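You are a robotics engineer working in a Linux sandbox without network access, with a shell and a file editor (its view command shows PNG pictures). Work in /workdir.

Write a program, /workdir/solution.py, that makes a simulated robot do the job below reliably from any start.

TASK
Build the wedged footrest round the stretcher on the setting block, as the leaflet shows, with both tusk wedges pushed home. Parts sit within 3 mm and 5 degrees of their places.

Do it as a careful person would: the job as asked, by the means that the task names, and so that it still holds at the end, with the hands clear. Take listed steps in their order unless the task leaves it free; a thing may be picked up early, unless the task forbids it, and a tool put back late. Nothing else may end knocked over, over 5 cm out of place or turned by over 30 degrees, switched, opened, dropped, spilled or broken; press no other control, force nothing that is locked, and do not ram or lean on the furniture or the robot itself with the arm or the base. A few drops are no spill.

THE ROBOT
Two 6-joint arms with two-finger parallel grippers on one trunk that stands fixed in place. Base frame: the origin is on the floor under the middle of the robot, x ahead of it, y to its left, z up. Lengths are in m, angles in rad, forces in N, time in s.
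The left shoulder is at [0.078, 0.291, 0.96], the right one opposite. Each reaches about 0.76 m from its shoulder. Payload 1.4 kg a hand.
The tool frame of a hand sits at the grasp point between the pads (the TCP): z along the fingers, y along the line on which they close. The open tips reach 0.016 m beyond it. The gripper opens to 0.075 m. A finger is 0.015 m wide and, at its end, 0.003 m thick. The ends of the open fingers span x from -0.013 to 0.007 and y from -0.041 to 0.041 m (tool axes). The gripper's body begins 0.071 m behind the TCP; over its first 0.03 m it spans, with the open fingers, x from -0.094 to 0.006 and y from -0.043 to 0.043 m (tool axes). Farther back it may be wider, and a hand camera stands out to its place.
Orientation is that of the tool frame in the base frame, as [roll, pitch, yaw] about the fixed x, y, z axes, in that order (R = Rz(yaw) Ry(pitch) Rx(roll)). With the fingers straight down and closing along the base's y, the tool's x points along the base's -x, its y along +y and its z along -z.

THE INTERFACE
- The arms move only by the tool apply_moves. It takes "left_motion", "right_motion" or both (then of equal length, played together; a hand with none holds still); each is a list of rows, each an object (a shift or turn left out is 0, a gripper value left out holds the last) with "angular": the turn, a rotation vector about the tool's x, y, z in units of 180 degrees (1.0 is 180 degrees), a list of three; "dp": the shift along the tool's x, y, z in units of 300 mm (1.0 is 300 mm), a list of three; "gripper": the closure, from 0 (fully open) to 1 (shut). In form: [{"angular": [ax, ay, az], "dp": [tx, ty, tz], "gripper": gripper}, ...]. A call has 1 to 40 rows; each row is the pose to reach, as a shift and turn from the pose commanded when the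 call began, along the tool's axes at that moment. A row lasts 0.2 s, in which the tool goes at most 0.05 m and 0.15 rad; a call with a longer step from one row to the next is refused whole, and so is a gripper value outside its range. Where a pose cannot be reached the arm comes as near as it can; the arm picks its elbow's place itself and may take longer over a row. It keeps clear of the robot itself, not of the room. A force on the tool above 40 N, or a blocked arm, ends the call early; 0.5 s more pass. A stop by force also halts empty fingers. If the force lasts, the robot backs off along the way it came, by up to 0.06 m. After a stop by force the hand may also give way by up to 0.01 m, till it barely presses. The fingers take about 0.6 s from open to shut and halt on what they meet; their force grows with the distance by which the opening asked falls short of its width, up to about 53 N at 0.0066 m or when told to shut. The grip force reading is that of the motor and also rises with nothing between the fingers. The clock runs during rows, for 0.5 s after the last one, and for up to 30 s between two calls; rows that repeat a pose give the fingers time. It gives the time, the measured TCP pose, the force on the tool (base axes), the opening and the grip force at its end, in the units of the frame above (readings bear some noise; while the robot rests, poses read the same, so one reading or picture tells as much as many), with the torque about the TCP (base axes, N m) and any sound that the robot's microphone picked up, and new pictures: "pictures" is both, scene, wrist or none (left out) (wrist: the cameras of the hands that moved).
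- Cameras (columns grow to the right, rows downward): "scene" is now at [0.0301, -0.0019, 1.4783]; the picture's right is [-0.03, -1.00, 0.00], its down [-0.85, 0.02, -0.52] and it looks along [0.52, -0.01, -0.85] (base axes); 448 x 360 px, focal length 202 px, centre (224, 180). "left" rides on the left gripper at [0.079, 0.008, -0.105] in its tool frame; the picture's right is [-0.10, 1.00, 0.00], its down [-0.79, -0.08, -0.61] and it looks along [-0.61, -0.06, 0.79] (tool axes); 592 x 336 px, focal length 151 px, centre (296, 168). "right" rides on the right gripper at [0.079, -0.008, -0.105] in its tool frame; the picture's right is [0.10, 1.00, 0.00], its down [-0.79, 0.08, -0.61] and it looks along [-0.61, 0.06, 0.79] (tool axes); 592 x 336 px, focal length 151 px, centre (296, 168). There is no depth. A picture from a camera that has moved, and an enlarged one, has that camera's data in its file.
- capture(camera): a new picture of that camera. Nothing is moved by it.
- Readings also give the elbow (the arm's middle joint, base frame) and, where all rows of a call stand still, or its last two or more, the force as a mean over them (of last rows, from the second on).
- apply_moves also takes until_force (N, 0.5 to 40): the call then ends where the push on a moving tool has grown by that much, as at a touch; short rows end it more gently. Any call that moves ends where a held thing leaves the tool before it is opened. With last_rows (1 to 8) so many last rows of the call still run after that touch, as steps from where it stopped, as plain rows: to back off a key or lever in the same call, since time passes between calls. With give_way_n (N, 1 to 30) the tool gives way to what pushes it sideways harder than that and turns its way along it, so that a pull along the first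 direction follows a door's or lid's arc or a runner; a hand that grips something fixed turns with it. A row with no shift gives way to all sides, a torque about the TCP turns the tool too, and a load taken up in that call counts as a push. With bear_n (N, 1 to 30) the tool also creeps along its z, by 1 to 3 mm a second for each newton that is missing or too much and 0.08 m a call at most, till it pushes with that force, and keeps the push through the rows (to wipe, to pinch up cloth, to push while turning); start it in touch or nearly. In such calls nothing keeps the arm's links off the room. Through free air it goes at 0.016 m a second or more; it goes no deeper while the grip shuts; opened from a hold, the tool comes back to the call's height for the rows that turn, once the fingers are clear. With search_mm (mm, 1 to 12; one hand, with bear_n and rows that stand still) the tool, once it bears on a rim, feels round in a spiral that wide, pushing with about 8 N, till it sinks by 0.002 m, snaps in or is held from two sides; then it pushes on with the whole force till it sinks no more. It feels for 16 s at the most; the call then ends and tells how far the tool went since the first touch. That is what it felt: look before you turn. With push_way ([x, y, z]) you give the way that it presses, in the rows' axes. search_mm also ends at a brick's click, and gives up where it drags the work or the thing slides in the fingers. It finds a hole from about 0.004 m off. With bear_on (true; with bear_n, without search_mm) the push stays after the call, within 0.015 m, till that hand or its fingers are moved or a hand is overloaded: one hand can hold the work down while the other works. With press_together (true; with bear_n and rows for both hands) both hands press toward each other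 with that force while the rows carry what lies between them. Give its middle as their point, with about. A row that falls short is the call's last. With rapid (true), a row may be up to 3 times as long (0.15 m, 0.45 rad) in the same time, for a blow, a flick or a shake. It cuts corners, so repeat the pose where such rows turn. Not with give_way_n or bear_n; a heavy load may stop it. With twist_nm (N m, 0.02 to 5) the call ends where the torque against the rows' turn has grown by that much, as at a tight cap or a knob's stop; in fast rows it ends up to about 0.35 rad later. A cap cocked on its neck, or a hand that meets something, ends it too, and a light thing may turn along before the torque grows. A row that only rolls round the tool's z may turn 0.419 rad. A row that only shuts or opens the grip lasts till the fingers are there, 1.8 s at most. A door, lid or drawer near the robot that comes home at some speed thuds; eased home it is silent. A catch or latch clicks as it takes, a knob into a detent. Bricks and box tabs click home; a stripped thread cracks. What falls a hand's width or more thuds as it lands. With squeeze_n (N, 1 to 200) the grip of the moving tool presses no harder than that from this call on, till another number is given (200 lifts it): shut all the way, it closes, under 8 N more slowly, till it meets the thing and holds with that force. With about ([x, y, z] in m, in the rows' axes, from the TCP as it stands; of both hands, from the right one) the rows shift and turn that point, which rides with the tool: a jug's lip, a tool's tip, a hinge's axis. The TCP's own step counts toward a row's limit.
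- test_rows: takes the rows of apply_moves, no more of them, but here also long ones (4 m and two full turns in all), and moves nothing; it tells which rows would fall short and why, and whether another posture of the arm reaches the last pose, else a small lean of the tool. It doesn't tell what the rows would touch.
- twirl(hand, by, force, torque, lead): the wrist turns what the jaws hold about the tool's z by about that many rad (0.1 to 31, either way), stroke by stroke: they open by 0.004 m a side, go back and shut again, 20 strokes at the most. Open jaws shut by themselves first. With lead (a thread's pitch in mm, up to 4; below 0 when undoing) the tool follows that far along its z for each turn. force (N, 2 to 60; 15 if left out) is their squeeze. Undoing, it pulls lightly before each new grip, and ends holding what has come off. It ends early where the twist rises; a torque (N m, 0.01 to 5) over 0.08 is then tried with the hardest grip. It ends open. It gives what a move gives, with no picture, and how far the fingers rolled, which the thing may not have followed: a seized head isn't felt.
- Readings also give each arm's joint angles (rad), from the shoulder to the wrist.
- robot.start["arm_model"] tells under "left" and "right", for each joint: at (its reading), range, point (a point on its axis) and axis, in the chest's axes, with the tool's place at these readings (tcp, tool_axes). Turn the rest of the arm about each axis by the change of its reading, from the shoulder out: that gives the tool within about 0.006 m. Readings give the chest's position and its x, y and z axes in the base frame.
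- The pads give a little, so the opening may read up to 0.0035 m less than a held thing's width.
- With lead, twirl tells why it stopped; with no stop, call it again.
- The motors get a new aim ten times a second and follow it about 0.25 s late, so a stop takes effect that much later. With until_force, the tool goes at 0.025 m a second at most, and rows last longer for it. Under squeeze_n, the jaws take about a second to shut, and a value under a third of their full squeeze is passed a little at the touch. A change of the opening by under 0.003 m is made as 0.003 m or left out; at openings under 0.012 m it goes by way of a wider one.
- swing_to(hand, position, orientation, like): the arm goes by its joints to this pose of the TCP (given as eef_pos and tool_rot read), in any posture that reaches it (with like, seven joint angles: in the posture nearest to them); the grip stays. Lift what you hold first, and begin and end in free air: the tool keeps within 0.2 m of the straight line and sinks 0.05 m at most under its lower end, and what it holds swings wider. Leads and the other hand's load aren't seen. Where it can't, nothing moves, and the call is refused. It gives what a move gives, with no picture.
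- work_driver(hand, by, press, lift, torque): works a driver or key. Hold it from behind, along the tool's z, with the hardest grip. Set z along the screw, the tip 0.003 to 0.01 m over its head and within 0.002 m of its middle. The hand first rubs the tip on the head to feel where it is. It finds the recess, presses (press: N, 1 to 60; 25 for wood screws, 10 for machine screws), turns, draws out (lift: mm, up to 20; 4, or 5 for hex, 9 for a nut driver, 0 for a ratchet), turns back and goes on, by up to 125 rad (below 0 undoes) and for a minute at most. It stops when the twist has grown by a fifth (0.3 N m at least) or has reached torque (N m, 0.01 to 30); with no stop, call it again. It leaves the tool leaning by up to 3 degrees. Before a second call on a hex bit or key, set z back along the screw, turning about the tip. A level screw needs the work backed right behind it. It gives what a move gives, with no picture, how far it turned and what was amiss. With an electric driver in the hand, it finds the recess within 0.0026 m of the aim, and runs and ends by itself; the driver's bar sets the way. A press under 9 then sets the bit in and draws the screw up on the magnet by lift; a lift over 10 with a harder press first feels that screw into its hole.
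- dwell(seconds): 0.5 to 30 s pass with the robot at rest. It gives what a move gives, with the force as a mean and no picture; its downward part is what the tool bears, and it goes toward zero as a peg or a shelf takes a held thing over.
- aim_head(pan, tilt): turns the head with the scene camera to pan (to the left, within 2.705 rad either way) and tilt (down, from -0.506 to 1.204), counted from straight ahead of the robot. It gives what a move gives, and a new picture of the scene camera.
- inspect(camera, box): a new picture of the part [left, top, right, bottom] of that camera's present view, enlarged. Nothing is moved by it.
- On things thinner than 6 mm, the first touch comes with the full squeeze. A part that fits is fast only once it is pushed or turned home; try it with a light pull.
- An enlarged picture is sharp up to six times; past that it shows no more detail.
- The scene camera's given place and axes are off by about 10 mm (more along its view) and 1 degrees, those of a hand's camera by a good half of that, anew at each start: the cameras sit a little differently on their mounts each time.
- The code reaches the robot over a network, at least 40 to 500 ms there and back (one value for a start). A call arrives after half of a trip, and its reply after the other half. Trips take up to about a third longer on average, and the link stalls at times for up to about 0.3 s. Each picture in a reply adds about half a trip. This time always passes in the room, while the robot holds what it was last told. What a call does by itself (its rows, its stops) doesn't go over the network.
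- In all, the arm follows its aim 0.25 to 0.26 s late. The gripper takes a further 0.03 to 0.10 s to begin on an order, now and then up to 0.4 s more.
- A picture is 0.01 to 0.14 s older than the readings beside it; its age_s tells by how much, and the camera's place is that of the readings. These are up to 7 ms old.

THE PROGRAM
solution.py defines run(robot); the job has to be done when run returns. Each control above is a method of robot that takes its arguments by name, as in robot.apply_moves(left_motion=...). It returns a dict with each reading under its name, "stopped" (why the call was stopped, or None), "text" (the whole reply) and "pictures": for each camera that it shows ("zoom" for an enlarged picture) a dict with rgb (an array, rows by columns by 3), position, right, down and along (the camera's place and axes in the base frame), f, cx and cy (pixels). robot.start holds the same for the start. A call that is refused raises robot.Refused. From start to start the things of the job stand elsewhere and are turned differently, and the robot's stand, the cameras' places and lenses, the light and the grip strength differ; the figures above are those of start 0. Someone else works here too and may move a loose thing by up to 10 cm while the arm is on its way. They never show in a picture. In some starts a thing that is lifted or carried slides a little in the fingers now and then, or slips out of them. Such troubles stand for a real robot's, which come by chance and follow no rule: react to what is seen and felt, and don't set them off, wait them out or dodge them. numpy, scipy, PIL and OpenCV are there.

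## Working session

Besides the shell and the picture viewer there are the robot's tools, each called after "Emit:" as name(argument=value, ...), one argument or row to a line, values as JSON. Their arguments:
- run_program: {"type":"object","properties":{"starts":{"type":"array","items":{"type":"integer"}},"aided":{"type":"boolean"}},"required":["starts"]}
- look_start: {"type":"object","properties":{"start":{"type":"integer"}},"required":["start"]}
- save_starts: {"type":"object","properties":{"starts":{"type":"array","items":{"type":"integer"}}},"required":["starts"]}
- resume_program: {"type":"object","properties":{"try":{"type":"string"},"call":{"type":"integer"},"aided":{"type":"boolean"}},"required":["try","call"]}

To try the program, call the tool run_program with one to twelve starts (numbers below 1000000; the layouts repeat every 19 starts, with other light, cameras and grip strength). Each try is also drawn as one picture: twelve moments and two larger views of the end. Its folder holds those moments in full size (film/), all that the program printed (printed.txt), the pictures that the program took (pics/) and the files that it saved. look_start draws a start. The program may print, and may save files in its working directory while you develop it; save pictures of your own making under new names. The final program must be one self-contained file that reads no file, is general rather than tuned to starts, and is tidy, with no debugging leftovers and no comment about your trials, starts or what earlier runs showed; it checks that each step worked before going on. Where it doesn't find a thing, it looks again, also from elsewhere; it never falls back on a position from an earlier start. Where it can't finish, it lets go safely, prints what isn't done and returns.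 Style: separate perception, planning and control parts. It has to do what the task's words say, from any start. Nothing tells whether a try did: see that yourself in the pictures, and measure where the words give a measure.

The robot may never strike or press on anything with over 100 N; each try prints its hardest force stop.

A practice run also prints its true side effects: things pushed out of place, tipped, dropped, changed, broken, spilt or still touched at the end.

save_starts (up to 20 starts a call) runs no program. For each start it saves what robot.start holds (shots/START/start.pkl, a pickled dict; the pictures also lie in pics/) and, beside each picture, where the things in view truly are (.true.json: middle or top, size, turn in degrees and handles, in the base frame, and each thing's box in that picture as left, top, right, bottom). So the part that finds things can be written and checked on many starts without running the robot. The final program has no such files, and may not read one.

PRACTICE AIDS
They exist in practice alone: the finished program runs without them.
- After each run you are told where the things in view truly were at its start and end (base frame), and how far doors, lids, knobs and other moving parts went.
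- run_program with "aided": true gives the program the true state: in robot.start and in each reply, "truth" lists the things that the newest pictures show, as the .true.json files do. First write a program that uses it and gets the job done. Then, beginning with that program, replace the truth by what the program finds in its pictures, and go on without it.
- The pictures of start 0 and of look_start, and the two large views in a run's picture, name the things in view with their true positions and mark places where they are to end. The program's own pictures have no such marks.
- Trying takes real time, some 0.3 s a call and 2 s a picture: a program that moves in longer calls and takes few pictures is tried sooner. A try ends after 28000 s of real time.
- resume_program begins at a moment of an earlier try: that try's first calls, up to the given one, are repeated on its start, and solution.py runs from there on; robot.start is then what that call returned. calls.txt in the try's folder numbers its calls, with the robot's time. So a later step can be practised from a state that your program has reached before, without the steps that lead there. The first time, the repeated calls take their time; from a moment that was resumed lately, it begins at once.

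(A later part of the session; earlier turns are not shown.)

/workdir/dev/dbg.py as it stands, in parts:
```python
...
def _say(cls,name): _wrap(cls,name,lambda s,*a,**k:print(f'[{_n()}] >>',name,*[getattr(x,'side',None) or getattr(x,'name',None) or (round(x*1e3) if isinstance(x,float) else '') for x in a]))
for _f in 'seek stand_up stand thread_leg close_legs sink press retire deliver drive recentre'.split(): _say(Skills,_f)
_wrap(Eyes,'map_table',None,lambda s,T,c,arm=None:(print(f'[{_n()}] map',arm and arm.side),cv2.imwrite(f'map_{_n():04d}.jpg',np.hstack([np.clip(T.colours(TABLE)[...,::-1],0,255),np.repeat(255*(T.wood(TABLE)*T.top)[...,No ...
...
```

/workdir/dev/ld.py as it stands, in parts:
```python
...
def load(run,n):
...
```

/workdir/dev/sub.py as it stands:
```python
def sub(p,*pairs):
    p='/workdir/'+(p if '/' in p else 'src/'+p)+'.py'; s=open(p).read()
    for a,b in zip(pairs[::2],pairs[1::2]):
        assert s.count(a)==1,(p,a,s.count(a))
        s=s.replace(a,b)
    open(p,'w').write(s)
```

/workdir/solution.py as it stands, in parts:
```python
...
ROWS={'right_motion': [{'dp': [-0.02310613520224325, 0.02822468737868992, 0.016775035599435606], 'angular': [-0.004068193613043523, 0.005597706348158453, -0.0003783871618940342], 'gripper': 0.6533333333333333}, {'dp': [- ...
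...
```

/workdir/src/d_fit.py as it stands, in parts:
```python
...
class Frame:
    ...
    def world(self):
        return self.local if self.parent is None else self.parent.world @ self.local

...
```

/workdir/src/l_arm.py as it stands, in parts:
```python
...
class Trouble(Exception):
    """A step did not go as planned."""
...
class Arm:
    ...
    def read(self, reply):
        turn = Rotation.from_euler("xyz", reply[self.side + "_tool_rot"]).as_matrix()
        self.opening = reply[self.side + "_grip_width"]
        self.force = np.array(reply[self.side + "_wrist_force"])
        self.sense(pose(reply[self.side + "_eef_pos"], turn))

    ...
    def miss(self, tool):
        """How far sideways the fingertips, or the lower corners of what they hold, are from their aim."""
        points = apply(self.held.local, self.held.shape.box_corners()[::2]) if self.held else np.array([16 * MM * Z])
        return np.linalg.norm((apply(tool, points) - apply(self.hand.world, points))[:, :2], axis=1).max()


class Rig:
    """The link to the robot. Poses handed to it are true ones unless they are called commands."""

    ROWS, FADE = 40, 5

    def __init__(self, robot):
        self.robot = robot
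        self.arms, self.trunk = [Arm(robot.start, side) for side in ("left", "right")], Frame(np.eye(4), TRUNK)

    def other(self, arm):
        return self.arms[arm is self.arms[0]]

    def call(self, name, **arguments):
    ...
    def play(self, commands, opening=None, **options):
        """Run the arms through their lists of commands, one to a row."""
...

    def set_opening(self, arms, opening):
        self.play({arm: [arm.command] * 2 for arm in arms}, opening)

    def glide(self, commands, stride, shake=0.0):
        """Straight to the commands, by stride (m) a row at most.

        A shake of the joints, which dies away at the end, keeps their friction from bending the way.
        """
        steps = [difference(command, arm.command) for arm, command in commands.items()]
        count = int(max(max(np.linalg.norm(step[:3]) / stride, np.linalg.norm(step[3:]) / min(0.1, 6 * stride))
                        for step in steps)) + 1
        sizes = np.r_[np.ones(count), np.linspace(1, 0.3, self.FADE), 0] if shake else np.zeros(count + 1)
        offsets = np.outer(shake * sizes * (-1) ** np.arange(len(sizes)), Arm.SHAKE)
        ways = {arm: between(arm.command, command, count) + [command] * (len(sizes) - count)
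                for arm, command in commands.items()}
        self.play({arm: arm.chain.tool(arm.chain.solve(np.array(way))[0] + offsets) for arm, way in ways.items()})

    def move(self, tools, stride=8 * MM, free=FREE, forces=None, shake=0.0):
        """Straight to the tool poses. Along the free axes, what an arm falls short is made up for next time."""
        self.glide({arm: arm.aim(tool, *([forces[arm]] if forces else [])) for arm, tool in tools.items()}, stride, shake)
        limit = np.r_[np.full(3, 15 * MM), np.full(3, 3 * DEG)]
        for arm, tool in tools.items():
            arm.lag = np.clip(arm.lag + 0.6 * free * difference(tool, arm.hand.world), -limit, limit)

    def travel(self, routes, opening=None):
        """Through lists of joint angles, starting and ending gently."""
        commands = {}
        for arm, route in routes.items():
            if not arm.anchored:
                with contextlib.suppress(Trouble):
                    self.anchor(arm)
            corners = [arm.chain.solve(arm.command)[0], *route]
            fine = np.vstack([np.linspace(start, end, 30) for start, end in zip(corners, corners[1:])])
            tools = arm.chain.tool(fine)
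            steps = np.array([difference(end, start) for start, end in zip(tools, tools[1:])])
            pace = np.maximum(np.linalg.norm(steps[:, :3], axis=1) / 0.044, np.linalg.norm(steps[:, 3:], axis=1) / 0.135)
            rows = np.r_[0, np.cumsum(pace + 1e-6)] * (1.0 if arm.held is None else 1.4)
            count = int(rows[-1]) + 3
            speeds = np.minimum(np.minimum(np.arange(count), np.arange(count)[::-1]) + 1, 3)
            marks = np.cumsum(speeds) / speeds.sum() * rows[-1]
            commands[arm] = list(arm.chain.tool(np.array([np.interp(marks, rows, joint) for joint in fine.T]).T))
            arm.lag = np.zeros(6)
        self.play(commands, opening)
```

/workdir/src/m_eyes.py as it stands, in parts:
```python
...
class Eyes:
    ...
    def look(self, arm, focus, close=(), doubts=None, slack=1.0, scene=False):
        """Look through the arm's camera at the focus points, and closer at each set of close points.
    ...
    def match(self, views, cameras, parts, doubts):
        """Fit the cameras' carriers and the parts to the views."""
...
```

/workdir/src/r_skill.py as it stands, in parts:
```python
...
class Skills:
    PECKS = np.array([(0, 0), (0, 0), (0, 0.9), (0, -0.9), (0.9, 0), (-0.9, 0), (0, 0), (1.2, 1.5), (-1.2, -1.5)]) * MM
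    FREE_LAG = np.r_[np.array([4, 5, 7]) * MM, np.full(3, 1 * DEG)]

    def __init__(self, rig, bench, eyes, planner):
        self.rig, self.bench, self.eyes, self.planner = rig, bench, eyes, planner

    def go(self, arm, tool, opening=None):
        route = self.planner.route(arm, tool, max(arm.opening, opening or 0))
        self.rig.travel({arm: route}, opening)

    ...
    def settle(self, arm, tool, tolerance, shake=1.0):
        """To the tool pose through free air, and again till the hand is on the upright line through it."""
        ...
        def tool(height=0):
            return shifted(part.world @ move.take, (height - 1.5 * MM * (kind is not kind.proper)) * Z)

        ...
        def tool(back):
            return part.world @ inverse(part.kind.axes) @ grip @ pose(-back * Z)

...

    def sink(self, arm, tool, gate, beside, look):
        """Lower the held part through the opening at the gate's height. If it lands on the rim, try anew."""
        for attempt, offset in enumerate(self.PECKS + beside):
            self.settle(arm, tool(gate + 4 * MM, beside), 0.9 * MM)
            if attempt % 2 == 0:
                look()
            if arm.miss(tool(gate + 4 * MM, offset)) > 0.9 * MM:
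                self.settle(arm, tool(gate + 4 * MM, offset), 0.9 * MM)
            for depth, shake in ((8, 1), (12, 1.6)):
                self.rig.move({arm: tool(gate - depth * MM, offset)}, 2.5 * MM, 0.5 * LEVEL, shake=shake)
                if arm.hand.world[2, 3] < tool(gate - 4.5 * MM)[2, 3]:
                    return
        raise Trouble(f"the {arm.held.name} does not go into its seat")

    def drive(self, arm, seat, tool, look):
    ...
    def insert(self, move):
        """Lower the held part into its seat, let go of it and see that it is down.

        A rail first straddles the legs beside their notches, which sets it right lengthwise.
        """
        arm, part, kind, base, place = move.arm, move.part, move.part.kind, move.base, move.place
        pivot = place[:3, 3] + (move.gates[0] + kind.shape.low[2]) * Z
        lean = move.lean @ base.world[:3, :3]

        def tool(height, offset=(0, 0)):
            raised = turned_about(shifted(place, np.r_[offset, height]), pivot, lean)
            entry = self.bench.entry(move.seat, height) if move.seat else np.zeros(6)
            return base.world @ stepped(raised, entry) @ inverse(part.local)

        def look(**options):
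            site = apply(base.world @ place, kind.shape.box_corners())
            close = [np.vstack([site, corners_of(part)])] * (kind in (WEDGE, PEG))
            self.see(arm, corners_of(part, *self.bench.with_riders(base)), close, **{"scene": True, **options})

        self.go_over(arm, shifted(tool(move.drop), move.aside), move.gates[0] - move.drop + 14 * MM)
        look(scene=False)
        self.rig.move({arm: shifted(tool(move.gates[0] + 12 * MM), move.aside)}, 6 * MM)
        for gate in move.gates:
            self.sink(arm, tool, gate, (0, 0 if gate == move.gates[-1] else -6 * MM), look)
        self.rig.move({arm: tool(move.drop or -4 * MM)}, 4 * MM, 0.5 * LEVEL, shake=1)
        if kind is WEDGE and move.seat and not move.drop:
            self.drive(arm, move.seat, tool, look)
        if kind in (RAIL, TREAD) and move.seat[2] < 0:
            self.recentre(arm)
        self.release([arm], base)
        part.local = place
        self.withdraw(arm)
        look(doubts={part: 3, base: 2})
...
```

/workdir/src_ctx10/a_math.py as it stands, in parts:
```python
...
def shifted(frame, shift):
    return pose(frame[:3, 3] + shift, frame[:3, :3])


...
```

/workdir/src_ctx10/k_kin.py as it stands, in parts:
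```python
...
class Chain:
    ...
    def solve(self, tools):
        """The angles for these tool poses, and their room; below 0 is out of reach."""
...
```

```bash
cd /workdir; cat > dev/t49.py <<'E'
import re,glob,pickle,numpy as np,sys
from scipy.spatial.transform import Rotation
rows=[]
def T(r,side):
    M=np.eye(4); M[:3,:3]=Rotation.from_euler('xyz',r[side+'_tool_rot']).as_matrix(); M[:3,3]=r[side+'_eef_pos']; return M
for d in sorted(glob.glob('/workdir/runs/029_start*')+glob.glob('/workdir/runs/03[01]_start*')):
    L=pickle.load(open(d+'/log.pkl','rb'))
    mount={s:np.linalg.inv(T(L[0]['r'],s))@np.r_[L[0]['r']['pictures'][s]['position'],1] for s in ('left','right')}
    for line in open(d+'/dbg.txt'):
        m=re.match(r'\[(\d+)\] look (\w) hand\[([^\]]*)\](.*)',line)
        if not m: continue
        n=int(m[1]); side='left' if m[2]=='l' else 'right'; h=np.array(m[3].split(),float)
        if n<30: continue
        k=n
        while L[k]['name']=='inspect': k-=1
        if L[k]['name']!='apply_moves' or side+'_motion' not in L[k]['kw'] or L[k+1]['kw']['camera']!=side: continue
        e=(np.array(L[k+1]['r']['pictures']['zoom']['position'])-(T(L[k]['r'],side)@mount[side])[:3])*1e3
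        mo=L[k]['kw'][side+'_motion']; last=np.linalg.norm(np.array(mo[-1]['dp'])-np.array(mo[-2]['dp']))*300 if len(mo)>1 else 0
        rows.append((np.linalg.norm(h[:3]),d[-12:],n,h,len(mo),round(last,1),round(np.linalg.norm(e),2),round(L[k]['r'][side+'_joint angles'][3],2),'LOST' in m[4]))
    del L
a=np.array([r[0] for r in rows]); e=np.array([r[6] for r in rows]); t=np.array([r[5]>3 for r in rows]); el=np.array([r[7] for r in rows])
print('drift after travel',np.percentile(e[t],[25,50,75,90,99]),'other',np.percentile(e[~t],[25,50,75,90,99]))
for lo,hi in ((0,.2),(.2,.3),(.3,.5),(.5,.8),(.8,1.5),(1.5,20)):
    s=(e>=lo)&(e<hi); print(lo,hi,s.sum(),np.round(np.percentile(a[s],[50,90,99]),1))
for lo,hi in ((0,.5),(.5,.7),(.7,1),(1,1.5),(1.5,3)):
    s=(el>=lo)&(el<hi); print('elbow',lo,hi,s.sum(),np.round(np.percentile(a[s],[50,90,99]),1),np.round(np.percentile(e[s],[50,90,99]),1))
for r in sorted(rows,key=lambda r:-r[0])[:16]: print(*r[1:])
print(); 
for r in sorted(rows,key=lambda r:-r[6])[:12]: print(*r[1:])
E
python3 dev/t49.py
```

```text
drift after travel [0.5    0.74   1.36   2.003  3.8009] other [0.45   0.74   1.39   1.96   2.6331]
0 0.2 63 [0.5 1.4 2.9]
0.2 0.3 132 [0.6 1.1 2.6]
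0.3 0.5 338 [0.6 1.3 2.9]
0.5 0.8 470 [0.6 1.3 2.9]
0.8 1.5 463 [0.7 1.5 3. ]
1.5 20 422 [0.8 2.2 7.3]
elbow 0 0.5 49 [ 1.1  6.4 15.5] [1.9 3.5 4.9]
elbow 0.5 0.7 137 [0.8 2.  5.1] [1.1 2.3 4. ]
elbow 0.7 1 331 [0.7 1.4 3. ] [0.8 2.  2.7]
elbow 1 1.5 709 [0.7 1.5 3.3] [0.7 1.8 2.5]
elbow 1.5 3 662 [0.6 1.3 2.5] [0.8 1.9 2.4]
031_start147 222 [-10.9  -1.4 -14.3  -0.7   2.4   0.1] 19 8.0 1.33 0.44 False
031_start147 255 [ 3.3  0.9 12.2  0.7 -2.9 -0.1] 3 0.0 1.22 0.24 False
030_start131 512 [ -6.1  -0.8 -10.2  -0.3   1.5  -0.3] 4 10.1 6.59 1.37 False
031_start133 230 [ 5.6  0.5  9.3  0.6 -1.5 -0.2] 3 0.0 2.87 0.58 False
031_start136 392 [-6.2 -4.4 -6.8  0.3  1.5  0.1] 33 10.2 4.18 0.4 False
031_start136 72 [ 4.6  7.8 -3.   1.4 -0.5  0.4] 21 14.3 0.38 1.42 False
031_start152 208 [-5.4 -1.4 -6.2 -0.4  0.9  0.1] 25 6.4 5.0 0.49 False
030_start128 189 [-4.9 -0.6 -5.8 -0.2  0.9  0.1] 19 8.0 4.88 0.48 False
030_start131 228 [ 3.9 -0.6  4.7 -0.2 -0.7 -0. ] 28 10.2 3.61 0.42 False
030_start134 211 [-3.7 -2.2 -3.9 -0.7  0.2  0.1] 22 8.8 4.15 0.53 False
031_start133 194 [-4.1 -1.2 -3.9 -0.2  0.5  0.1] 25 6.5 3.4 0.48 False
029_start126 257 [ 2.8 -2.2  4.1 -0.3 -0.3  0.1] 7 9.4 2.92 0.38 False
031_start131 57 [-3.6  1.2 -2.9  0.3 -0.3 -0. ] 21 14.0 2.7 1.09 False
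031_start147 227 [-3.9  0.4 -2.4 -0.2  0.2  0.1] 7 2.5 2.83 0.47 False
031_start147 257 [ 3.4  0.5  2.3  0.2 -0.5 -0.1] 6 12.4 2.53 1.37 False
030_start131 236 [-2.8  0.5 -2.7 -0.1  0.6  0. ] 7 1.5 0.82 0.75 False

030_start131 512 [ -6.1  -0.8 -10.2  -0.3   1.5  -0.3] 4 10.1 6.59 1.37 False
031_start152 208 [-5.4 -1.4 -6.2 -0.4  0.9  0.1] 25 6.4 5.0 0.49 False
030_start128 189 [-4.9 -0.6 -5.8 -0.2  0.9  0.1] 19 8.0 4.88 0.48 False
029_start117 37 [ 0.6  1.4  1.6  0.  -0.3 -0.1] 7 0.0 4.52 0.42 False
031_start136 392 [-6.2 -4.4 -6.8  0.3  1.5  0.1] 33 10.2 4.18 0.4 False
030_start134 211 [-3.7 -2.2 -3.9 -0.7  0.2  0.1] 22 8.8 4.15 0.53 False
031_start152 240 [-1.4  0.5 -1.4  0.1  0.1  0.1] 2 0.0 4.15 0.54 False
029_start125 206 [-1.2 -0.8 -2.9 -0.3  0.1  0. ] 17 10.2 3.84 0.61 False
030_start131 560 [-1.1  0.3 -2.9 -0.   0.4  0.1] 4 0.6 3.74 0.94 False
030_start131 228 [ 3.9 -0.6  4.7 -0.2 -0.7 -0. ] 28 10.2 3.61 0.42 False
031_start128 197 [-3.  -0.4 -2.2 -0.1  0.3  0.1] 19 7.9 3.61 0.5 False
029_start117 543 [ 0.6 -0.1  1.6  0.  -0.4  0. ] 2 0.0 3.45 0.45 False
```

```bash
cd /workdir; cat > dev/t50.py <<'E'
import re,glob,pickle,numpy as np,sys
from scipy.spatial.transform import Rotation
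def T(r,side):
    M=np.eye(4); M[:3,:3]=Rotation.from_euler('xyz',r[side+'_tool_rot']).as_matrix(); M[:3,3]=r[side+'_eef_pos']; return M
for d in sys.argv[1:]:
    L=pickle.load(open(f'/workdir/runs/{d}/log.pkl','rb'))
    mount={s:np.linalg.inv(T(L[0]['r'],s))@np.r_[L[0]['r']['pictures'][s]['position'],1] for s in ('left','right')}
    c=0
    for k in range(20,len(L)-3):
        if L[k]['name']=='apply_moves' and L[k+1]['name']=='inspect' and L[k+1]['kw']['camera']!='scene':
            side=L[k+1]['kw']['camera']
            if side+'_motion' not in L[k]['kw']: continue
            M=T(L[k]['r'],side); es=[]
            j=k+1
            while L[j]['name']=='inspect':
                if L[j]['kw']['camera']==side: es.append(np.round((np.array(L[j]['r']['pictures']['zoom']['position'])-(M@mount[side])[:3])*1e3,1))
                j+=1
            mo=L[k]['kw'][side+'_motion']; last=M[:3,:3]@(np.array(mo[-1]['dp'])-np.array(mo[max(-3,-len(mo))]['dp']))*300
            print(k,side[0],len(mo),np.round(last),*es,'next',L[j]['name'],len(L[j]['kw'].get(side+'_motion',[])))
            c+=1
            if c>32: break
E
python3 dev/t50.py 031_start147
```

```text
21 r 19 [-16. -13.   2.] [-0.5  0.9 -0.7] next apply_moves 12
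23 r 12 [10. -0.  4.] [-0. -0.  0.] next apply_moves 13
26 l 18 [-24. -28. -23.] [ 0.9 -0.1 -0.8] next apply_moves 3
28 l 3 [ -0.  -3. -10.] [0.1 0.1 0. ] next apply_moves 3
35 l 5 [ 0. -0. 17.] [ 0.3  0.2 -0.1] next apply_moves 5
37 l 5 [-21.  -6.  -5.] [-0.2 -0.6 -0.4] next apply_moves 8
39 l 8 [ 1. -0. -9.] [0.3 0.  0.1] next apply_moves 10
45 l 8 [-0.  2. -2.] [0.  0.4 0.1] next apply_moves 8
50 l 8 [ 0.  2. -3.] [-0.   0.3  0.4] next apply_moves 0
53 r 15 [-35.  14. -17.] [0.1 0.8 0.1] next apply_moves 3
55 r 3 [ 0. -0. -9.] [0.2 0.3 0.1] next apply_moves 3
62 r 5 [ 0.  0. 17.] [-0.   0.6  0.1] next apply_moves 8
64 r 8 [13.  9. -3.] [ 0.5 -0.2  0.1] next apply_moves 8
66 r 8 [  0.   0. -10.] [0.1 0.1 0.2] next apply_moves 9
72 r 8 [-1.  1. -2.] [ 0.  -0.2  0. ] next apply_moves 7
79 r 8 [-1.  1. -2.] [ 0.1 -0.3 -0.1] next apply_moves 11
84 l 10 [ 0.  2. -3.] [ 0.3  0.1 -0. ] next apply_moves 8
101 l 3 [ 0. -0. 16.] [-0.1  0.2  0.1] next apply_moves 0
105 r 3 [ 0.  0. 17.] [0.1 0.  0.3] next apply_moves 0
109 r 15 [ -3. -15.  -8.] [-1.2  0.2  0.6] next apply_moves 6
111 r 6 [  0.  -0. -15.] [-1.   1.   0.6] [-1.1  1.   0.6] next apply_moves 3
118 r 5 [ 0.  0. 15.] [-0.8  1.1  0.7] next apply_moves 11
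120 r 11 [  8.  -3. -29.] [-1.   1.3  0.5] [-1.   1.3  0.5] next apply_moves 6
127 r 7 [ 1. -1.  3.] [-0.4  0.9  0.5] [-0.4  0.9  0.5] next apply_moves 7
135 r 8 [-1.  1. -2.] [-0.6  1.2  0.7] [-0.6  1.2  0.7] next apply_moves 8
139 r 8 [-1.  1. -2.] [-0.8  1.   0.8] [-0.8  1.   0.7] next apply_moves 8
143 r 8 [-1.  1. -2.] [-0.7  0.9  0.6] [-0.8  0.9  0.6] next apply_moves 8
147 r 8 [-1.  1. -2.] [-0.6  1.2  0.7] [-0.6  1.2  0.7] next apply_moves 8
154 r 4 [-0.  0. 14.] [-0.5  1.   0.6] [-0.5  1.   0.6] next apply_moves 22
159 l 22 [-0. 36.  6.] [-0.3 -0.1 -0.2] next apply_moves 6
161 l 6 [  1.  -1. -14.] [-0.2 -0.3 -0.3] [-0.2 -0.3 -0.3] next apply_moves 3
169 l 5 [-4.  3. 15.] [-0.2 -0.1 -0.2] next apply_moves 40
171 l 40 [-20.   4. -23.] [-0.2  0.3 -0.1] [-0.2  0.4  0. ] next apply_moves 6
```

```bash
cd /workdir; cat dev/build.py dev/rec.py; ls dev | tr '\n' ' '; cat src/k_kin.py | sed -n 1,89p
```

```text
import sys,os
src=''.join(open(f'/workdir/src/{f}.py').read() for f in open('/workdir/dev/order.txt').read().split() if os.path.exists(f'/workdir/src/{f}.py'))
if 'final' not in sys.argv:
    src+=open('/workdir/dev/rec.py').read()+f"\nAIDED_SURVEY={'aided' in sys.argv}; SHOW_MOVES={'moves' in sys.argv}\n"+open('/workdir/dev/dbg.py').read()
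    for a in sys.argv[1:]:
        if a.endswith('.py'): src+=open(a).read()
open('/workdir/solution.py','w').write(src); compile(src,'s','exec'); print(len(src.splitlines()),'lines')


import pickle as _pickle, time as _time, zlib as _zlib
np.set_printoptions(precision=4, suppress=True, linewidth=170)
class Rec:
    """dev only: records every call"""
    def __init__(s, robot):
        s.r=robot; s.start=robot.start; s.Refused=robot.Refused; s.log=[]; s.tag={}; s.note('start',{},robot.start)
    def note(s,name,kw,r):
        d={k:v for k,v in r.items() if k!='pictures'}
        d['pictures']={c:{k:(cv2.imencode('.png',np.ascontiguousarray(v[...,:3]))[1] if k=='rgb' else v) for k,v in p.items()} for c,p in (r.get('pictures') or {}).items()}
        s.log.append(dict(name=name,kw=kw,r=d,tag=dict(getattr(s,'tag',{}))))
    def __getattr__(s,name):
        f=getattr(s.r,name)
        def call(**kw):
            r=f(**kw); s.note(name,kw,r); return r
        return call
    def save(s): _pickle.dump(s.log,open('log.pkl','wb'))
aid.py base0.py build.py dbg.py e1.py e2.py e3.py e4.py e5.py e6.py g.pkl grid.py help0.py inj.py kin0.py ld.py lib.py mkreal.py order.txt poses.pkl real.pkl rec.py rect.py relook.py shp.py sm.sh sub.py t1.py t10.py t11.py t12.py t13.py t14.py t15.py t16.py t17.py t18.py t19.py t2.py t20.py t21.py t22.py t23.py t24.py t25.py t26.py t27.py t28.py t29.py t3.py t30.py t31.py t32.py t33.py t34.py t35.py t36.py t37.py t38.py t39.py t4.py t40.py t41.py t42.py t43.py t44.py t45.py t46.py t47.py t48.py t49.py t5.py t50.py t6.py t7.py t8.py t9.py tr.py vt.py x1.py x2.py x3.py x4.py x5.py x6.py x7.py 

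# ======================================================================================
# Control: the arms' kinematics
# ======================================================================================

def axis_turns(axis, angles):
    """Turns about the x, y or z axis (0, 1, 2), as 4 by 4 poses, for an array of angles."""
    angles = np.asarray(angles, float)
    first, second = (axis + 1) % 3, (axis + 2) % 3
    result = np.tile(np.eye(4), angles.shape + (1, 1))
    result[..., first, first] = result[..., second, second] = np.cos(angles)
    result[..., second, first], result[..., first, second] = np.sin(angles), -np.sin(angles)
    return result


class Chain:
    """One arm: it swings about the vertical, bends three times in that plane, then leans and rolls the hand."""

    AXES = (2, 1, 1, 1, 0, 2)
    READINGS = [0, 1, 3, 4, 5, 6]

    def __init__(self, start, side):
        model = start["arm_model"][side]
        points, axes = (np.array(model[key])[self.READINGS] for key in ("point", "axis"))
        tool = pose(model["tcp"], squared(np.array(model["tool_axes"]).T))
        wrist = points[5] + axes[5] * ((points[4] - points[5]) @ axes[5])
        foot = np.r_[points[0, :2], points[1, 2]]
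        chest = pose(start["chest position"], squared(np.array(start["chest axes"]).T))
        self.base = chest @ pose(foot)
        lengths = np.linalg.norm(np.diff([foot, *points[1:4], wrist], axis=0), axis=1)
        self.links = [pose(lengths[0] * X), *(pose(length * Z) for length in lengths[1:]), np.eye(4),
                      pose(-apply(inverse(tool), wrist))]
        self.lengths = lengths
        self.ranges = np.tile([-np.inf, np.inf], (6, 1))
        self.start_tool = chest @ tool
        angles, _ = self.solve(self.start_tool)
        own_axes = self.joint_axes(angles)[1] @ chest[:3, :3]
        self.signs = np.sign((own_axes * axes).sum(axis=1))
        self.zeros = angles - self.signs * np.array(model["at"])[self.READINGS]
        self.ranges = np.sort(self.zeros[:, None] + self.signs[:, None] * np.array(model["range"])[self.READINGS])

    def frames(self, angles):
        """The frames at the six joints and of the tool, for one set of angles or an array of them."""
        angles, frame, result = np.asarray(angles, float), self.base, []
        for joint, (axis, link) in enumerate(zip(self.AXES, self.links)):
            result.append(frame @ axis_turns(axis, angles[..., joint]))
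            frame = result[-1] @ link
        return np.stack(result + [frame], axis=-3)

    def tool(self, angles):
        return self.frames(angles)[..., 6, :, :]

    def joint_axes(self, angles):
        frames = self.frames(angles)
        axes = np.stack([frames[..., joint, :3, axis] for joint, axis in enumerate(self.AXES)], axis=-2)
        return frames[..., :6, :3, 3], axes, frames[..., 6, :, :]

    def jacobian(self, angles):
        points, axes, tool = self.joint_axes(angles)
        return np.vstack([np.cross(axes, tool[:3, 3] - points).T, axes.T])

    def room(self, angles):
        """How far (rad) the angles are from the nearest limit or from a straight elbow."""
        limits = np.minimum(angles - self.ranges[:, 0], self.ranges[:, 1] - angles).min(axis=-1)
        return np.minimum(limits, angles[..., 2] / 2)

    def solve(self, tools):
        """The angles for these tool poses, and their room; below 0 is out of reach."""
        hand = inverse(self.base) @ tools @ inverse(self.links[5])
        wrist, along = hand[..., :3, 3], hand[..., :3, 2]
        offset, upper, fore, last = self.lengths
        swing = np.arctan2(wrist[..., 1], wrist[..., 0])
        outward = along[..., 0] * np.cos(swing) + along[..., 1] * np.sin(swing)
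        sideways = along[..., 1] * np.cos(swing) - along[..., 0] * np.sin(swing)
        pitch = np.arctan2(outward, along[..., 2]) % (2 * np.pi)
        out = np.hypot(wrist[..., 0], wrist[..., 1]) - offset - last * np.sin(pitch)
        up = wrist[..., 2] - last * np.cos(pitch)
        cosine = (out ** 2 + up ** 2 - upper ** 2 - fore ** 2) / (2 * upper * fore)
        elbow = np.arccos(np.clip(cosine, -1, 0.997))
        shoulder = np.arctan2(out, up) - np.arctan2(fore * np.sin(elbow), upper + fore * np.cos(elbow))
        lean = -np.arcsin(np.clip(sideways, -1, 1))
        rest = np.swapaxes(axis_turns(2, swing) @ axis_turns(1, pitch) @ axis_turns(0, lean), -1, -2) @ hand
        roll = np.arctan2(rest[..., 1, 0], rest[..., 0, 0])
        angles = np.stack([swing, shoulder, elbow, pitch - shoulder - elbow, lean, roll], axis=-1)
        return angles, np.where(cosine > 1, 1 - cosine, self.room(angles))

    def from_reading(self, reading):
        return self.zeros + self.signs * np.array(reading)[self.READINGS]
```

```bash
cd /workdir; python3 - <<'E'
import pickle
L=pickle.load(open('runs/031_start136/log.pkl','rb'))
calls=[L[k]['kw'] for k in (391,393,394,395,396,397,398)]
print([len(c['right_motion']) for c in calls])
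open('solution.py','w').write('''
import numpy as np, cv2, pickle
CALLS=%r
BOX=%r
def run(robot):
    for c in CALLS:
        r=robot.apply_moves(**c); P=[r["right_eef_pos"]]; Q=[r["right_joint angles"]]; G=[]; t=[r["clock"]]
        for i in range(5):
            p=robot.inspect(camera="right",box=BOX)["pictures"]["zoom"]; G.append(cv2.cvtColor(p["rgb"][...,:3].astype(np.uint8),cv2.COLOR_RGB2GRAY))
            r=robot.dwell(seconds=0.5); P.append(r["right_eef_pos"]); Q.append(r["right_joint angles"]); t.append(r["clock"])
        fl=[np.round(np.percentile(np.linalg.norm(cv2.calcOpticalFlowFarneback(G[-1],g,None,0.5,5,31,3,7,1.5,0),axis=2),90),1) for g in G[:-1]]
        print(len(c["right_motion"]),"elbow",[q[3] for q in Q],"t",np.round(np.diff(t),1),"flow",np.array(fl),"\\n   ",*np.round((np.array(P)-P[-1])[:-1]*1e3,1))
'''%(calls,L[392]['kw']['box']))
E
grep -E '^(39[0-9]|40[0-9]) ' runs/031_start136/calls.txt | tr '\n' ';'
```

```text
[33, 5, 7, 7, 7, 7, 7]
390 749.6 s inspect;391 757.2 s apply_moves;392 757.4 s inspect;393 761.9 s apply_moves;394 764.0 s apply_moves;395 766.1 s apply_moves;396 768.2 s apply_moves;397 770.4 s apply_moves;398 772.5 s apply_moves;399 772.7 s inspect;400 773.0 s inspect;401 776.0 s apply_moves;402 778.2 s apply_moves;403 780.3 s apply_moves;404 782.6 s apply_moves;405 785.5 s apply_moves;406 787.9 s apply_moves;407 790.6 s apply_moves;408 792.7 s apply_moves;409 795.7 s apply_moves;
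```

Emit:
resume_program(
  try="031_start136",
  call=390,
  aided=true,
)

```text
start 136: the program ran to its end; ended at 825 s after 77 calls; force stops 0; side effects: foot rail1 is still touched; picture: runs/033_start136/film.png
truly, at the start (base frame, m): leg board middle [0.567, 0.029, 0.8], turned -94.0 degrees; tusk wedge middle [0.391, 0.024, 0.777], turned -82.0 degrees; notched rail middle [0.388, -0.435, 0.756], turned 59.0 degrees; tread board middle [0.481, 0.113, 0.749], turned -5.0 degrees; leg board middle [0.563, -0.381, 0.8], turned -80.0 degrees; tusk wedge middle [0.424, -0.198, 0.777], turned -82.0 degrees; notched rail middle [0.609, -0.158, 0.756], turned 101.0 degrees; tread board middle [0.501, 0.25, 0.749], turned 6.0 degrees; walnut peg middle [0.397, -0.019, 0.766], turned -82.0 degrees; walnut peg middle [0.403, -0.062, 0.766], turned -82.0 degrees; walnut peg middle [0.41, -0.106, 0.766], turned -82.0 degrees; walnut peg middle [0.416, -0.15, 0.766], turned -82.0 degrees; peg holder middle [0.407, -0.084, 0.749], turned -82.0 degrees; tenoned stretcher middle [0.551, -0.15, 0.799], turned -90.0 degrees
truly, at the end (base frame, m): leg board middle [0.55, -0.054, 0.8], turned -90.0 degrees; tusk wedge middle [0.551, -0.036, 0.805], turned 90.0 degrees; notched rail middle [0.388, -0.435, 0.756], turned 59.0 degrees; tread board middle [0.481, 0.113, 0.749], turned -5.0 degrees; leg board middle [0.552, -0.253, 0.8], turned -90.0 degrees; tusk wedge middle [0.552, -0.271, 0.805], turned -90.0 degrees; notched rail middle [0.598, -0.149, 0.883], turned -89.0 degrees; tread board middle [0.501, 0.25, 0.749], turned 6.0 degrees; walnut peg middle [0.395, -0.02, 0.766], turned -81.0 degrees; walnut peg middle [0.402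, -0.063, 0.766], turned -81.0 degrees; walnut peg middle [0.409, -0.106, 0.766], turned -81.0 degrees; walnut peg middle [0.416, -0.15, 0.766], turned -81.0 degrees; tenoned stretcher middle [0.551, -0.153, 0.799], turned -90.0 degrees; leaflet middle [0.804, -0.162, 0.873], turned -84.0 degrees; peg holder middle [0.406, -0.085, 0.749], turned -81.0 degrees
33 elbow [0.389, 0.393, 0.393, 0.391, 0.391, 0.389] t [1.5 1.6 1.5 1.5 1.6] flow [26.6  0.7  0.5  0.4] 
    [ 2.3 -0.2  1.1] [-0.3  0.  -0.3] [-0.2  0.  -0.2] [-0.2  0.  -0.1] [-0.1  0.   0. ]
5 elbow [0.265, 0.271, 0.271, 0.271, 0.272, 0.272] t [1.5 1.6 1.5 1.5 1.6] flow [0.9 0.6 0.5 0.3] 
    [ 0.9 -0.1  1.6] [ 0.2 -0.2  0.4] [ 0.2 -0.2  0.3] [ 0.1 -0.1  0.2] [ 0.  -0.1  0.1]
7 elbow [0.6, 0.6, 0.6, 0.6, 0.6, 0.6] t [1.5 1.6 1.5 1.5 1.6] flow [0.3 0.2 0.2 0.1] 
    [0.2 0.9 0.8] [0.1 0.  0. ] [0.1 0.  0. ] [0. 0. 0.] [0. 0. 0.]
7 elbow [0.595, 0.595, 0.595, 0.595, 0.595, 0.595] t [1.6 1.5 1.5 1.6 1.5] flow [0.4 0.2 0.2 0.2] 
    [0.1 0.1 0.8] [ 0.   0.  -0.1] [ 0.   0.  -0.1] [ 0.   0.  -0.1] [ 0.   0.  -0.1]
7 elbow [0.593, 0.6, 0.6, 0.602, 0.602, 0.602] t [1.6 1.5 1.5 1.5 1.6] flow [0.4 0.4 0.3 0.2] 
    [0.7 1.2 2.7] [ 0.1  0.  -0.1] [ 0.   0.  -0.1] [ 0.   0.  -0.1] [0. 0. 0.]
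7 elbow [0.581, 0.583, 0.583, 0.583, 0.583, 0.583] t [1.6 1.5 1.5 1.6 1.5] flow [0.8 0.6 0.4 0.3] 
    [ 1.2 -0.8  1.8] [0.1 0.  0.2] [0.1 0.  0.1] [0.1 0.  0.1] [0. 0. 0.]
7 elbow [0.623, 0.623, 0.623, 0.623, 0.623, 0.623] t [1.6 1.5 1.6 1.5 1.5] flow [1.  0.8 0.5 0.4] 
    [ 0.1 -0.3  0.1] [-0.1 -0.1 -0.2] [ 0.  -0.1 -0.2] [ 0.  -0.1 -0.1] [ 0.  -0.1 -0.1]
```

```bash
cd /workdir; cat dev/sub.py; cat > /tmp/e.py <<'E'
exec(open('dev/sub.py').read())
sub('r_skill','''    PECKS = np.array([(0, 0), (0, 0), (0, 0.9), (0, -0.9), (0.9, 0), (-0.9, 0), (0, 0), (1.2, 1.5), (-1.2, -1.5)]) * MM
''','''    PECKS = np.array([[(0, 0), (0, 0)], [(0, 0.9), (0, -0.9)], [(0.9, 0), (-0.9, 0)], [(1.2, 1.5), (-1.2, -1.5)], [(0, 0), (0, 0)]]) * MM
''',
'''    def sink(self, arm, tool, gate, beside, look):
        """Lower the held part through the opening at the gate's height. If it lands on the rim, try anew."""
        for attempt, offset in enumerate(self.PECKS + beside):
            self.settle(arm, tool(gate + 4 * MM, beside), 0.9 * MM)
            if attempt % 2 == 0:
                look()
            if arm.miss(tool(gate + 4 * MM, offset)) > 0.9 * MM:
                self.settle(arm, tool(gate + 4 * MM, offset), 0.9 * MM)
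            for depth, shake in ((8, 1), (12, 1.6)):
                self.rig.move({arm: tool(gate - depth * MM, offset)}, 2.5 * MM, 0.5 * LEVEL, shake=shake)
                if arm.hand.world[2, 3] < tool(gate - 4.5 * MM)[2, 3]:
                    return
        raise Trouble(f"the {arm.held.name} does not go into its seat")
''','''    def peck(self, arm, tool, gate, offset, look):
        """Lower the held part on the opening at the gate's height. Tells whether it went in."""
        for _ in range(3):
            self.settle(arm, tool(gate + 4 * MM, offset), 0.9 * MM)
            look()
            if arm.miss(tool(gate + 4 * MM, offset)) < 2.5 * MM:
                break
        if arm.miss(tool(gate + 4 * MM, offset)) > 0.9 * MM:
            self.settle(arm, tool(gate + 4 * MM, offset), 0.9 * MM)
        for depth, shake in ((8, 1), (12, 1.6)):
            self.rig.move({arm: tool(gate - depth * MM, offset)}, 2.5 * MM, 0.5 * LEVEL, shake=shake)
            if arm.hand.world[2, 3] < tool(gate - 4.5 * MM)[2, 3]:
                return True
        return False

    def sink(self, arm, tool, gates, look):
        """Lower the held part through its gates. If it keeps landing on a rim, draw it straight out and begin anew.

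        A rail first straddles the legs beside their notches, which sets it right lengthwise.
        """
        besides = np.array([(0, 0 if gate == gates[-1] else -9 * MM) for gate in gates])
        for offsets in self.PECKS:
            if all(any(self.peck(arm, tool, gate, beside + offset, look) for offset in offsets)
                   for gate, beside in zip(gates, besides)):
                return
            arm.lag = np.zeros(6)
            self.rig.move({arm: shifted(arm.hand.world, (tool(gates[0] + 8 * MM) - arm.hand.world)[2, 3] * Z)}, 4 * MM, shake=0.6)
        raise Trouble(f"the {arm.held.name} does not go into its seat")
''',
'''        """Lower the held part into its seat, let go of it and see that it is down.

        A rail first straddles the legs beside their notches, which sets it right lengthwise.
        """
''','''        """Lower the held part into its seat, let go of it and see that it is down."""
''',
'''        for gate in move.gates:
            self.sink(arm, tool, gate, (0, 0 if gate == move.gates[-1] else -6 * MM), look)
''','''        self.sink(arm, tool, move.gates, look)
''')
sub('l_arm','''    def set_opening(self, arms, opening):''','''    def calm(self, arms):
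        """Wait till the arms have stopped swinging."""
        for _ in range(5):
            before = [arm.reading[:3, 3] for arm in arms]
            self.call("dwell", seconds=0.5)
            if np.abs(np.array([arm.reading[:3, 3] for arm in arms]) - before).max() < 0.5 * MM:
                break

    def set_opening(self, arms, opening):''',
'''        self.play({arm: arm.chain.tool(arm.chain.solve(np.array(way))[0] + offsets) for arm, way in ways.items()})
''','''        elbows = [arm.angles[2] for arm in commands]
        self.play({arm: arm.chain.tool(arm.chain.solve(np.array(way))[0] + offsets) for arm, way in ways.items()})
        if min(elbows + [arm.angles[2] for arm in commands]) < self.STRETCHED:
            self.calm(commands)
''',
'''    ROWS, FADE = 40, 5
''','''    ROWS, FADE, STRETCHED = 40, 5, 1.0
''',
'''            pace = np.maximum(np.linalg.norm(steps[:, :3], axis=1) / 0.044, np.linalg.norm(steps[:, 3:], axis=1) / 0.135)
''','''            pace = np.max([np.linalg.norm(steps[:, :3], axis=1) / 0.044, np.linalg.norm(steps[:, 3:], axis=1) / 0.135,
                           np.abs(np.diff(fine[:, 2])) / 0.12], axis=0)
''',
'''        self.play(commands, opening)
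''','''        self.play(commands, opening)
        self.calm(routes)
''')
E
python3 /tmp/e.py; sed -i "s/thread_leg close_legs sink press/thread_leg close_legs sink peck press/" dev/dbg.py; python3 dev/build.py moves; cat dev/t42.py; grep -E 'Trouble|>> shift|plan |found' runs/031_start136/dbg.txt runs/031_start131/dbg.txt runs/031_start150/dbg.txt | cut -c10-200
```

```text
def sub(p,*pairs):
    p='/workdir/'+(p if '/' in p else 'src/'+p)+'.py'; s=open(p).read()
    for a,b in zip(pairs[::2],pairs[1::2]):
        assert s.count(a)==1,(p,a,s.count(a))
        s=s.replace(a,b)
    open(p,'w').write(s)
2703 lines
"""offline planner with arm errors of real runs: t42.py layouts first last"""
exec(open('/workdir/dev/t17.py').read().split("if __name__")[0])
_G['quiet']=True; REAL=pickle.load(open('/workdir/dev/real.pkl','rb'))
def real(l,i):
    R=REAL[i]; J=make(l); b=J.bench; W=R['W']
    for p in [*b.parts,b.block,*b.leaflets]:
        if p.parent is None: p.local=W@p.local
    b.holder_home=b.holder.world
    for a,(state,mount) in zip(J.rig.arms,R['arms']): a.chain=Chain(R['st'],a.side); a.state=state; a.camera.local=mount
    return J
def dry(J):
    b=J.bench; out=[]
    def loosen(f):
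        for c in (1,.65,.42,.3,.3):
            J.planner.caution=c
            try:
                r=f()
                if c<1: out.append(f'<<c{c}>>')
                return r
            except NoWay as e: err=e
        raise err
    try:
        loosen(J.clear_site)
        for seat in [SEATS[1],SEATS[0]]+SEATS[2:]:
            m=loosen(lambda:J.choose(seat)); t=m.part.world@m.grip; m.part.parent,m.part.local=b.stretcher,m.place
            out.append(f"{seat[0].name[0]}{m.arm.side[0].upper()}{np.arctan2(-t[2,0],-t[2,2])/DEG:.0f}"+(f'/L{np.linalg.norm(m.lean)/DEG:.0f}' if m.lean.any() else '')+(f'/T{np.linalg.norm(difference(m.take,m.grip)[3:])/DEG:.0f}' if np.abs(m.take-m.grip).max()>0.01 else '')+('*' if len(m.way_out)>1 else '')+(f'/D{m.drop*1e3:.0f}' if m.drop else ''))
    except Trouble as e: out.append('FAIL '+str(e))
    return ' '.join(out)
if __name__=='__main__':
  for l in map(int,sys.argv[1].split(',')):
    for i in range(int(sys.argv[2]),min(len(REAL),int(sys.argv[3]))):
        t0=time.time(); print('layout',l,'real',i,dry(real(l,i)),f'{time.time()-t0:.0f}s')
start136/dbg.txt:[25] found s(551,-145,-89) p(405,-83,-80) l(570,-376,101) r(396,-435,61) t(473,118,177) l(563,35,88) r(609,-151,103) t(489,255,7)
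start136/dbg.txt:[25] >> shift leg 
start136/dbg.txt:[47] >> shift rail 
start136/dbg.txt:[69] plan leg [562.  34. 800.] ('left', array([ 0.,  6., 43.]), 'tilt', 50, 'yaw', -3, 2, 'lean', 0, 1, 'drop', 0) (0.1s)
start136/dbg.txt:[102] plan leg [ 570. -428.  800.] ('right', array([ 0.,  3., 46.]), 'tilt', 20, 'yaw', 11, 2, 'lean', 0, 1, 'drop', 0) (0.0s)
start136/dbg.txt:[157] plan wedge [ 424. -196.  777.] ('right', array([ 5.,  0., 36.]), 'tilt', 9, 'yaw', -79, -88, 'lean', 0, 1, 'drop', 0) (1.1s)
start136/dbg.txt:[196] >> shift wedge 
start136/dbg.txt:Trouble: there is no way to bring a wedge to its place
start136/dbg.txt:[240] found s(551,-144,-88) p(404,-83,-80) r(396,-435,60) t(473,118,177) r(360,-203,-77) t(489,256,7)
start136/dbg.txt:[240] >> shift wedge 
start136/dbg.txt:[272] plan wedge [385.  30. 777.] ('left', array([11., -0., 28.]), 'tilt', 61, 'yaw', -79, -88, 'lean', 0, 1, 'drop', 0) (49.3s)
start136/dbg.txt:[354] >> shift rail 
start136/dbg.txt:[354] >> shift rail 
start136/dbg.txt:[378] plan rail [ 662. -502.  756.] ('right', array([26., -0.,  7.]), 'tilt', 50, 'yaw', -47, 92, 'lean', 6, 1, 'drop', 0) (70.3s)
start136/dbg.txt:Trouble: the rail does not go into its seat
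start136/dbg.txt:[531] found s(550,-139,-88) p(403,-82,-80) r(396,-434,61) t(473,117,177) r(659,-502,137) t(489,255,7)
start136/dbg.txt:[531] >> shift rail 
start136/dbg.txt:[531] >> shift rail 
start136/dbg.txt:[531] plan rail [ 396. -434.  756.] ('right', array([-4.,  0.,  9.]), 'tilt', 30, 'yaw', 61, 92, 'lean', 9, 1, 'drop', 0) (26.9s)
start136/dbg.txt:[574] plan rail [ 660. -502.  756.] ('right', array([ 5., -0.,  8.]), 'tilt', 40, 'yaw', -43, 92, 'lean', 0, 1, 'drop', 0) (0.1s)
start131/dbg.txt:[25] found s(547,105,-90) p(350,171,-94) l(615,-73,82) r(534,-218,0) t(499,535,175) l(549,280,96) r(498,-361,12) t(527,395,15)
start131/dbg.txt:[25] plan leg [549. 280. 800.] ('left', array([ 0.,  3., 46.]), 'tilt', 20, 'yaw', 6, 0, 'lean', 0, 1, 'drop', 0) (0.9s)
start131/dbg.txt:[55] plan leg [615. -73. 800.] ('right', array([ 0.,  6., 43.]), 'tilt', 50, 'yaw', -8, 0, 'lean', 0, 1, 'drop', 0) (0.0s)
start131/dbg.txt:[112] plan wedge [343.  56. 777.] ('right', array([11., -0., 28.]), 'tilt', 60, 'yaw', 86, 91, 'lean', 0, 1, 'drop', 0) (0.2s)
start131/dbg.txt:[175] plan wedge [356. 279. 777.] ('left', array([ 3.,  0., 32.]), 'tilt', -10, 'yaw', -93, 90, 'lean', 0, 1, 'drop', 0) (0.1s)
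start131/dbg.txt:[213] >> shift rail 
start131/dbg.txt:[213] >> shift rail 
start131/dbg.txt:Trouble: there is no way to bring a rail to its place
start131/dbg.txt:[224] found s(548,105,-90) p(349,171,-94) r(533,-218,0) t(500,535,175) r(498,-361,11) t(527,395,15)
start131/dbg.txt:[224] >> shift rail 
start131/dbg.txt:[224] >> shift rail 
start131/dbg.txt:[224] plan rail [ 533. -218.  756.] ('left', array([-46.,   0.,   7.]), 'tilt', 50, 'yaw', 0, -90, 'lean', 9, 1, 'drop', 0) (42.5s)
start150/dbg.txt:[25] found s(542,93,-90) p(346,160,-94) l(609,-85,82) r(491,-373,11) t(496,523,174) l(545,268,95) r(527,-230,0) t(523,383,15)
start150/dbg.txt:[25] plan leg [545. 268. 800.] ('left', array([ 0.,  3., 46.]), 'tilt', 20, 'yaw', 5, 0, 'lean', 0, 1, 'drop', 0) (0.2s)
start150/dbg.txt:[54] plan leg [609. -86. 800.] ('right', array([ 0.,  6., 43.]), 'tilt', 50, 'yaw', -8, 0, 'lean', 0, 1, 'drop', 0) (0.0s)
start150/dbg.txt:[116] plan wedge [338.  46. 777.] ('right', array([11., -0., 28.]), 'tilt', 60, 'yaw', 86, 90, 'lean', 0, 1, 'drop', 0) (0.2s)
start150/dbg.txt:[151] plan wedge [353. 268. 777.] ('left', array([ 3.,  0., 32.]), 'tilt', -10, 'yaw', -94, 90, 'lean', 0, 1, 'drop', 0) (0.1s)
start150/dbg.txt:[190] >> shift rail 
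start150/dbg.txt:[190] >> shift rail 
start150/dbg.txt:Trouble: there is no way to bring a rail to its place
start150/dbg.txt:[201] found s(543,93,-90) p(344,159,-94) r(490,-374,11) t(497,523,175) r(527,-230,-0) t(523,383,15)
start150/dbg.txt:[201] >> shift rail 
start150/dbg.txt:[201] >> shift rail 
start150/dbg.txt:[201] plan rail [ 527. -230.  756.] ('left', array([-46.,   0.,   7.]), 'tilt', 50, 'yaw', 0, -90, 'lean', 9, 1, 'drop', 0) (39.6s)
```

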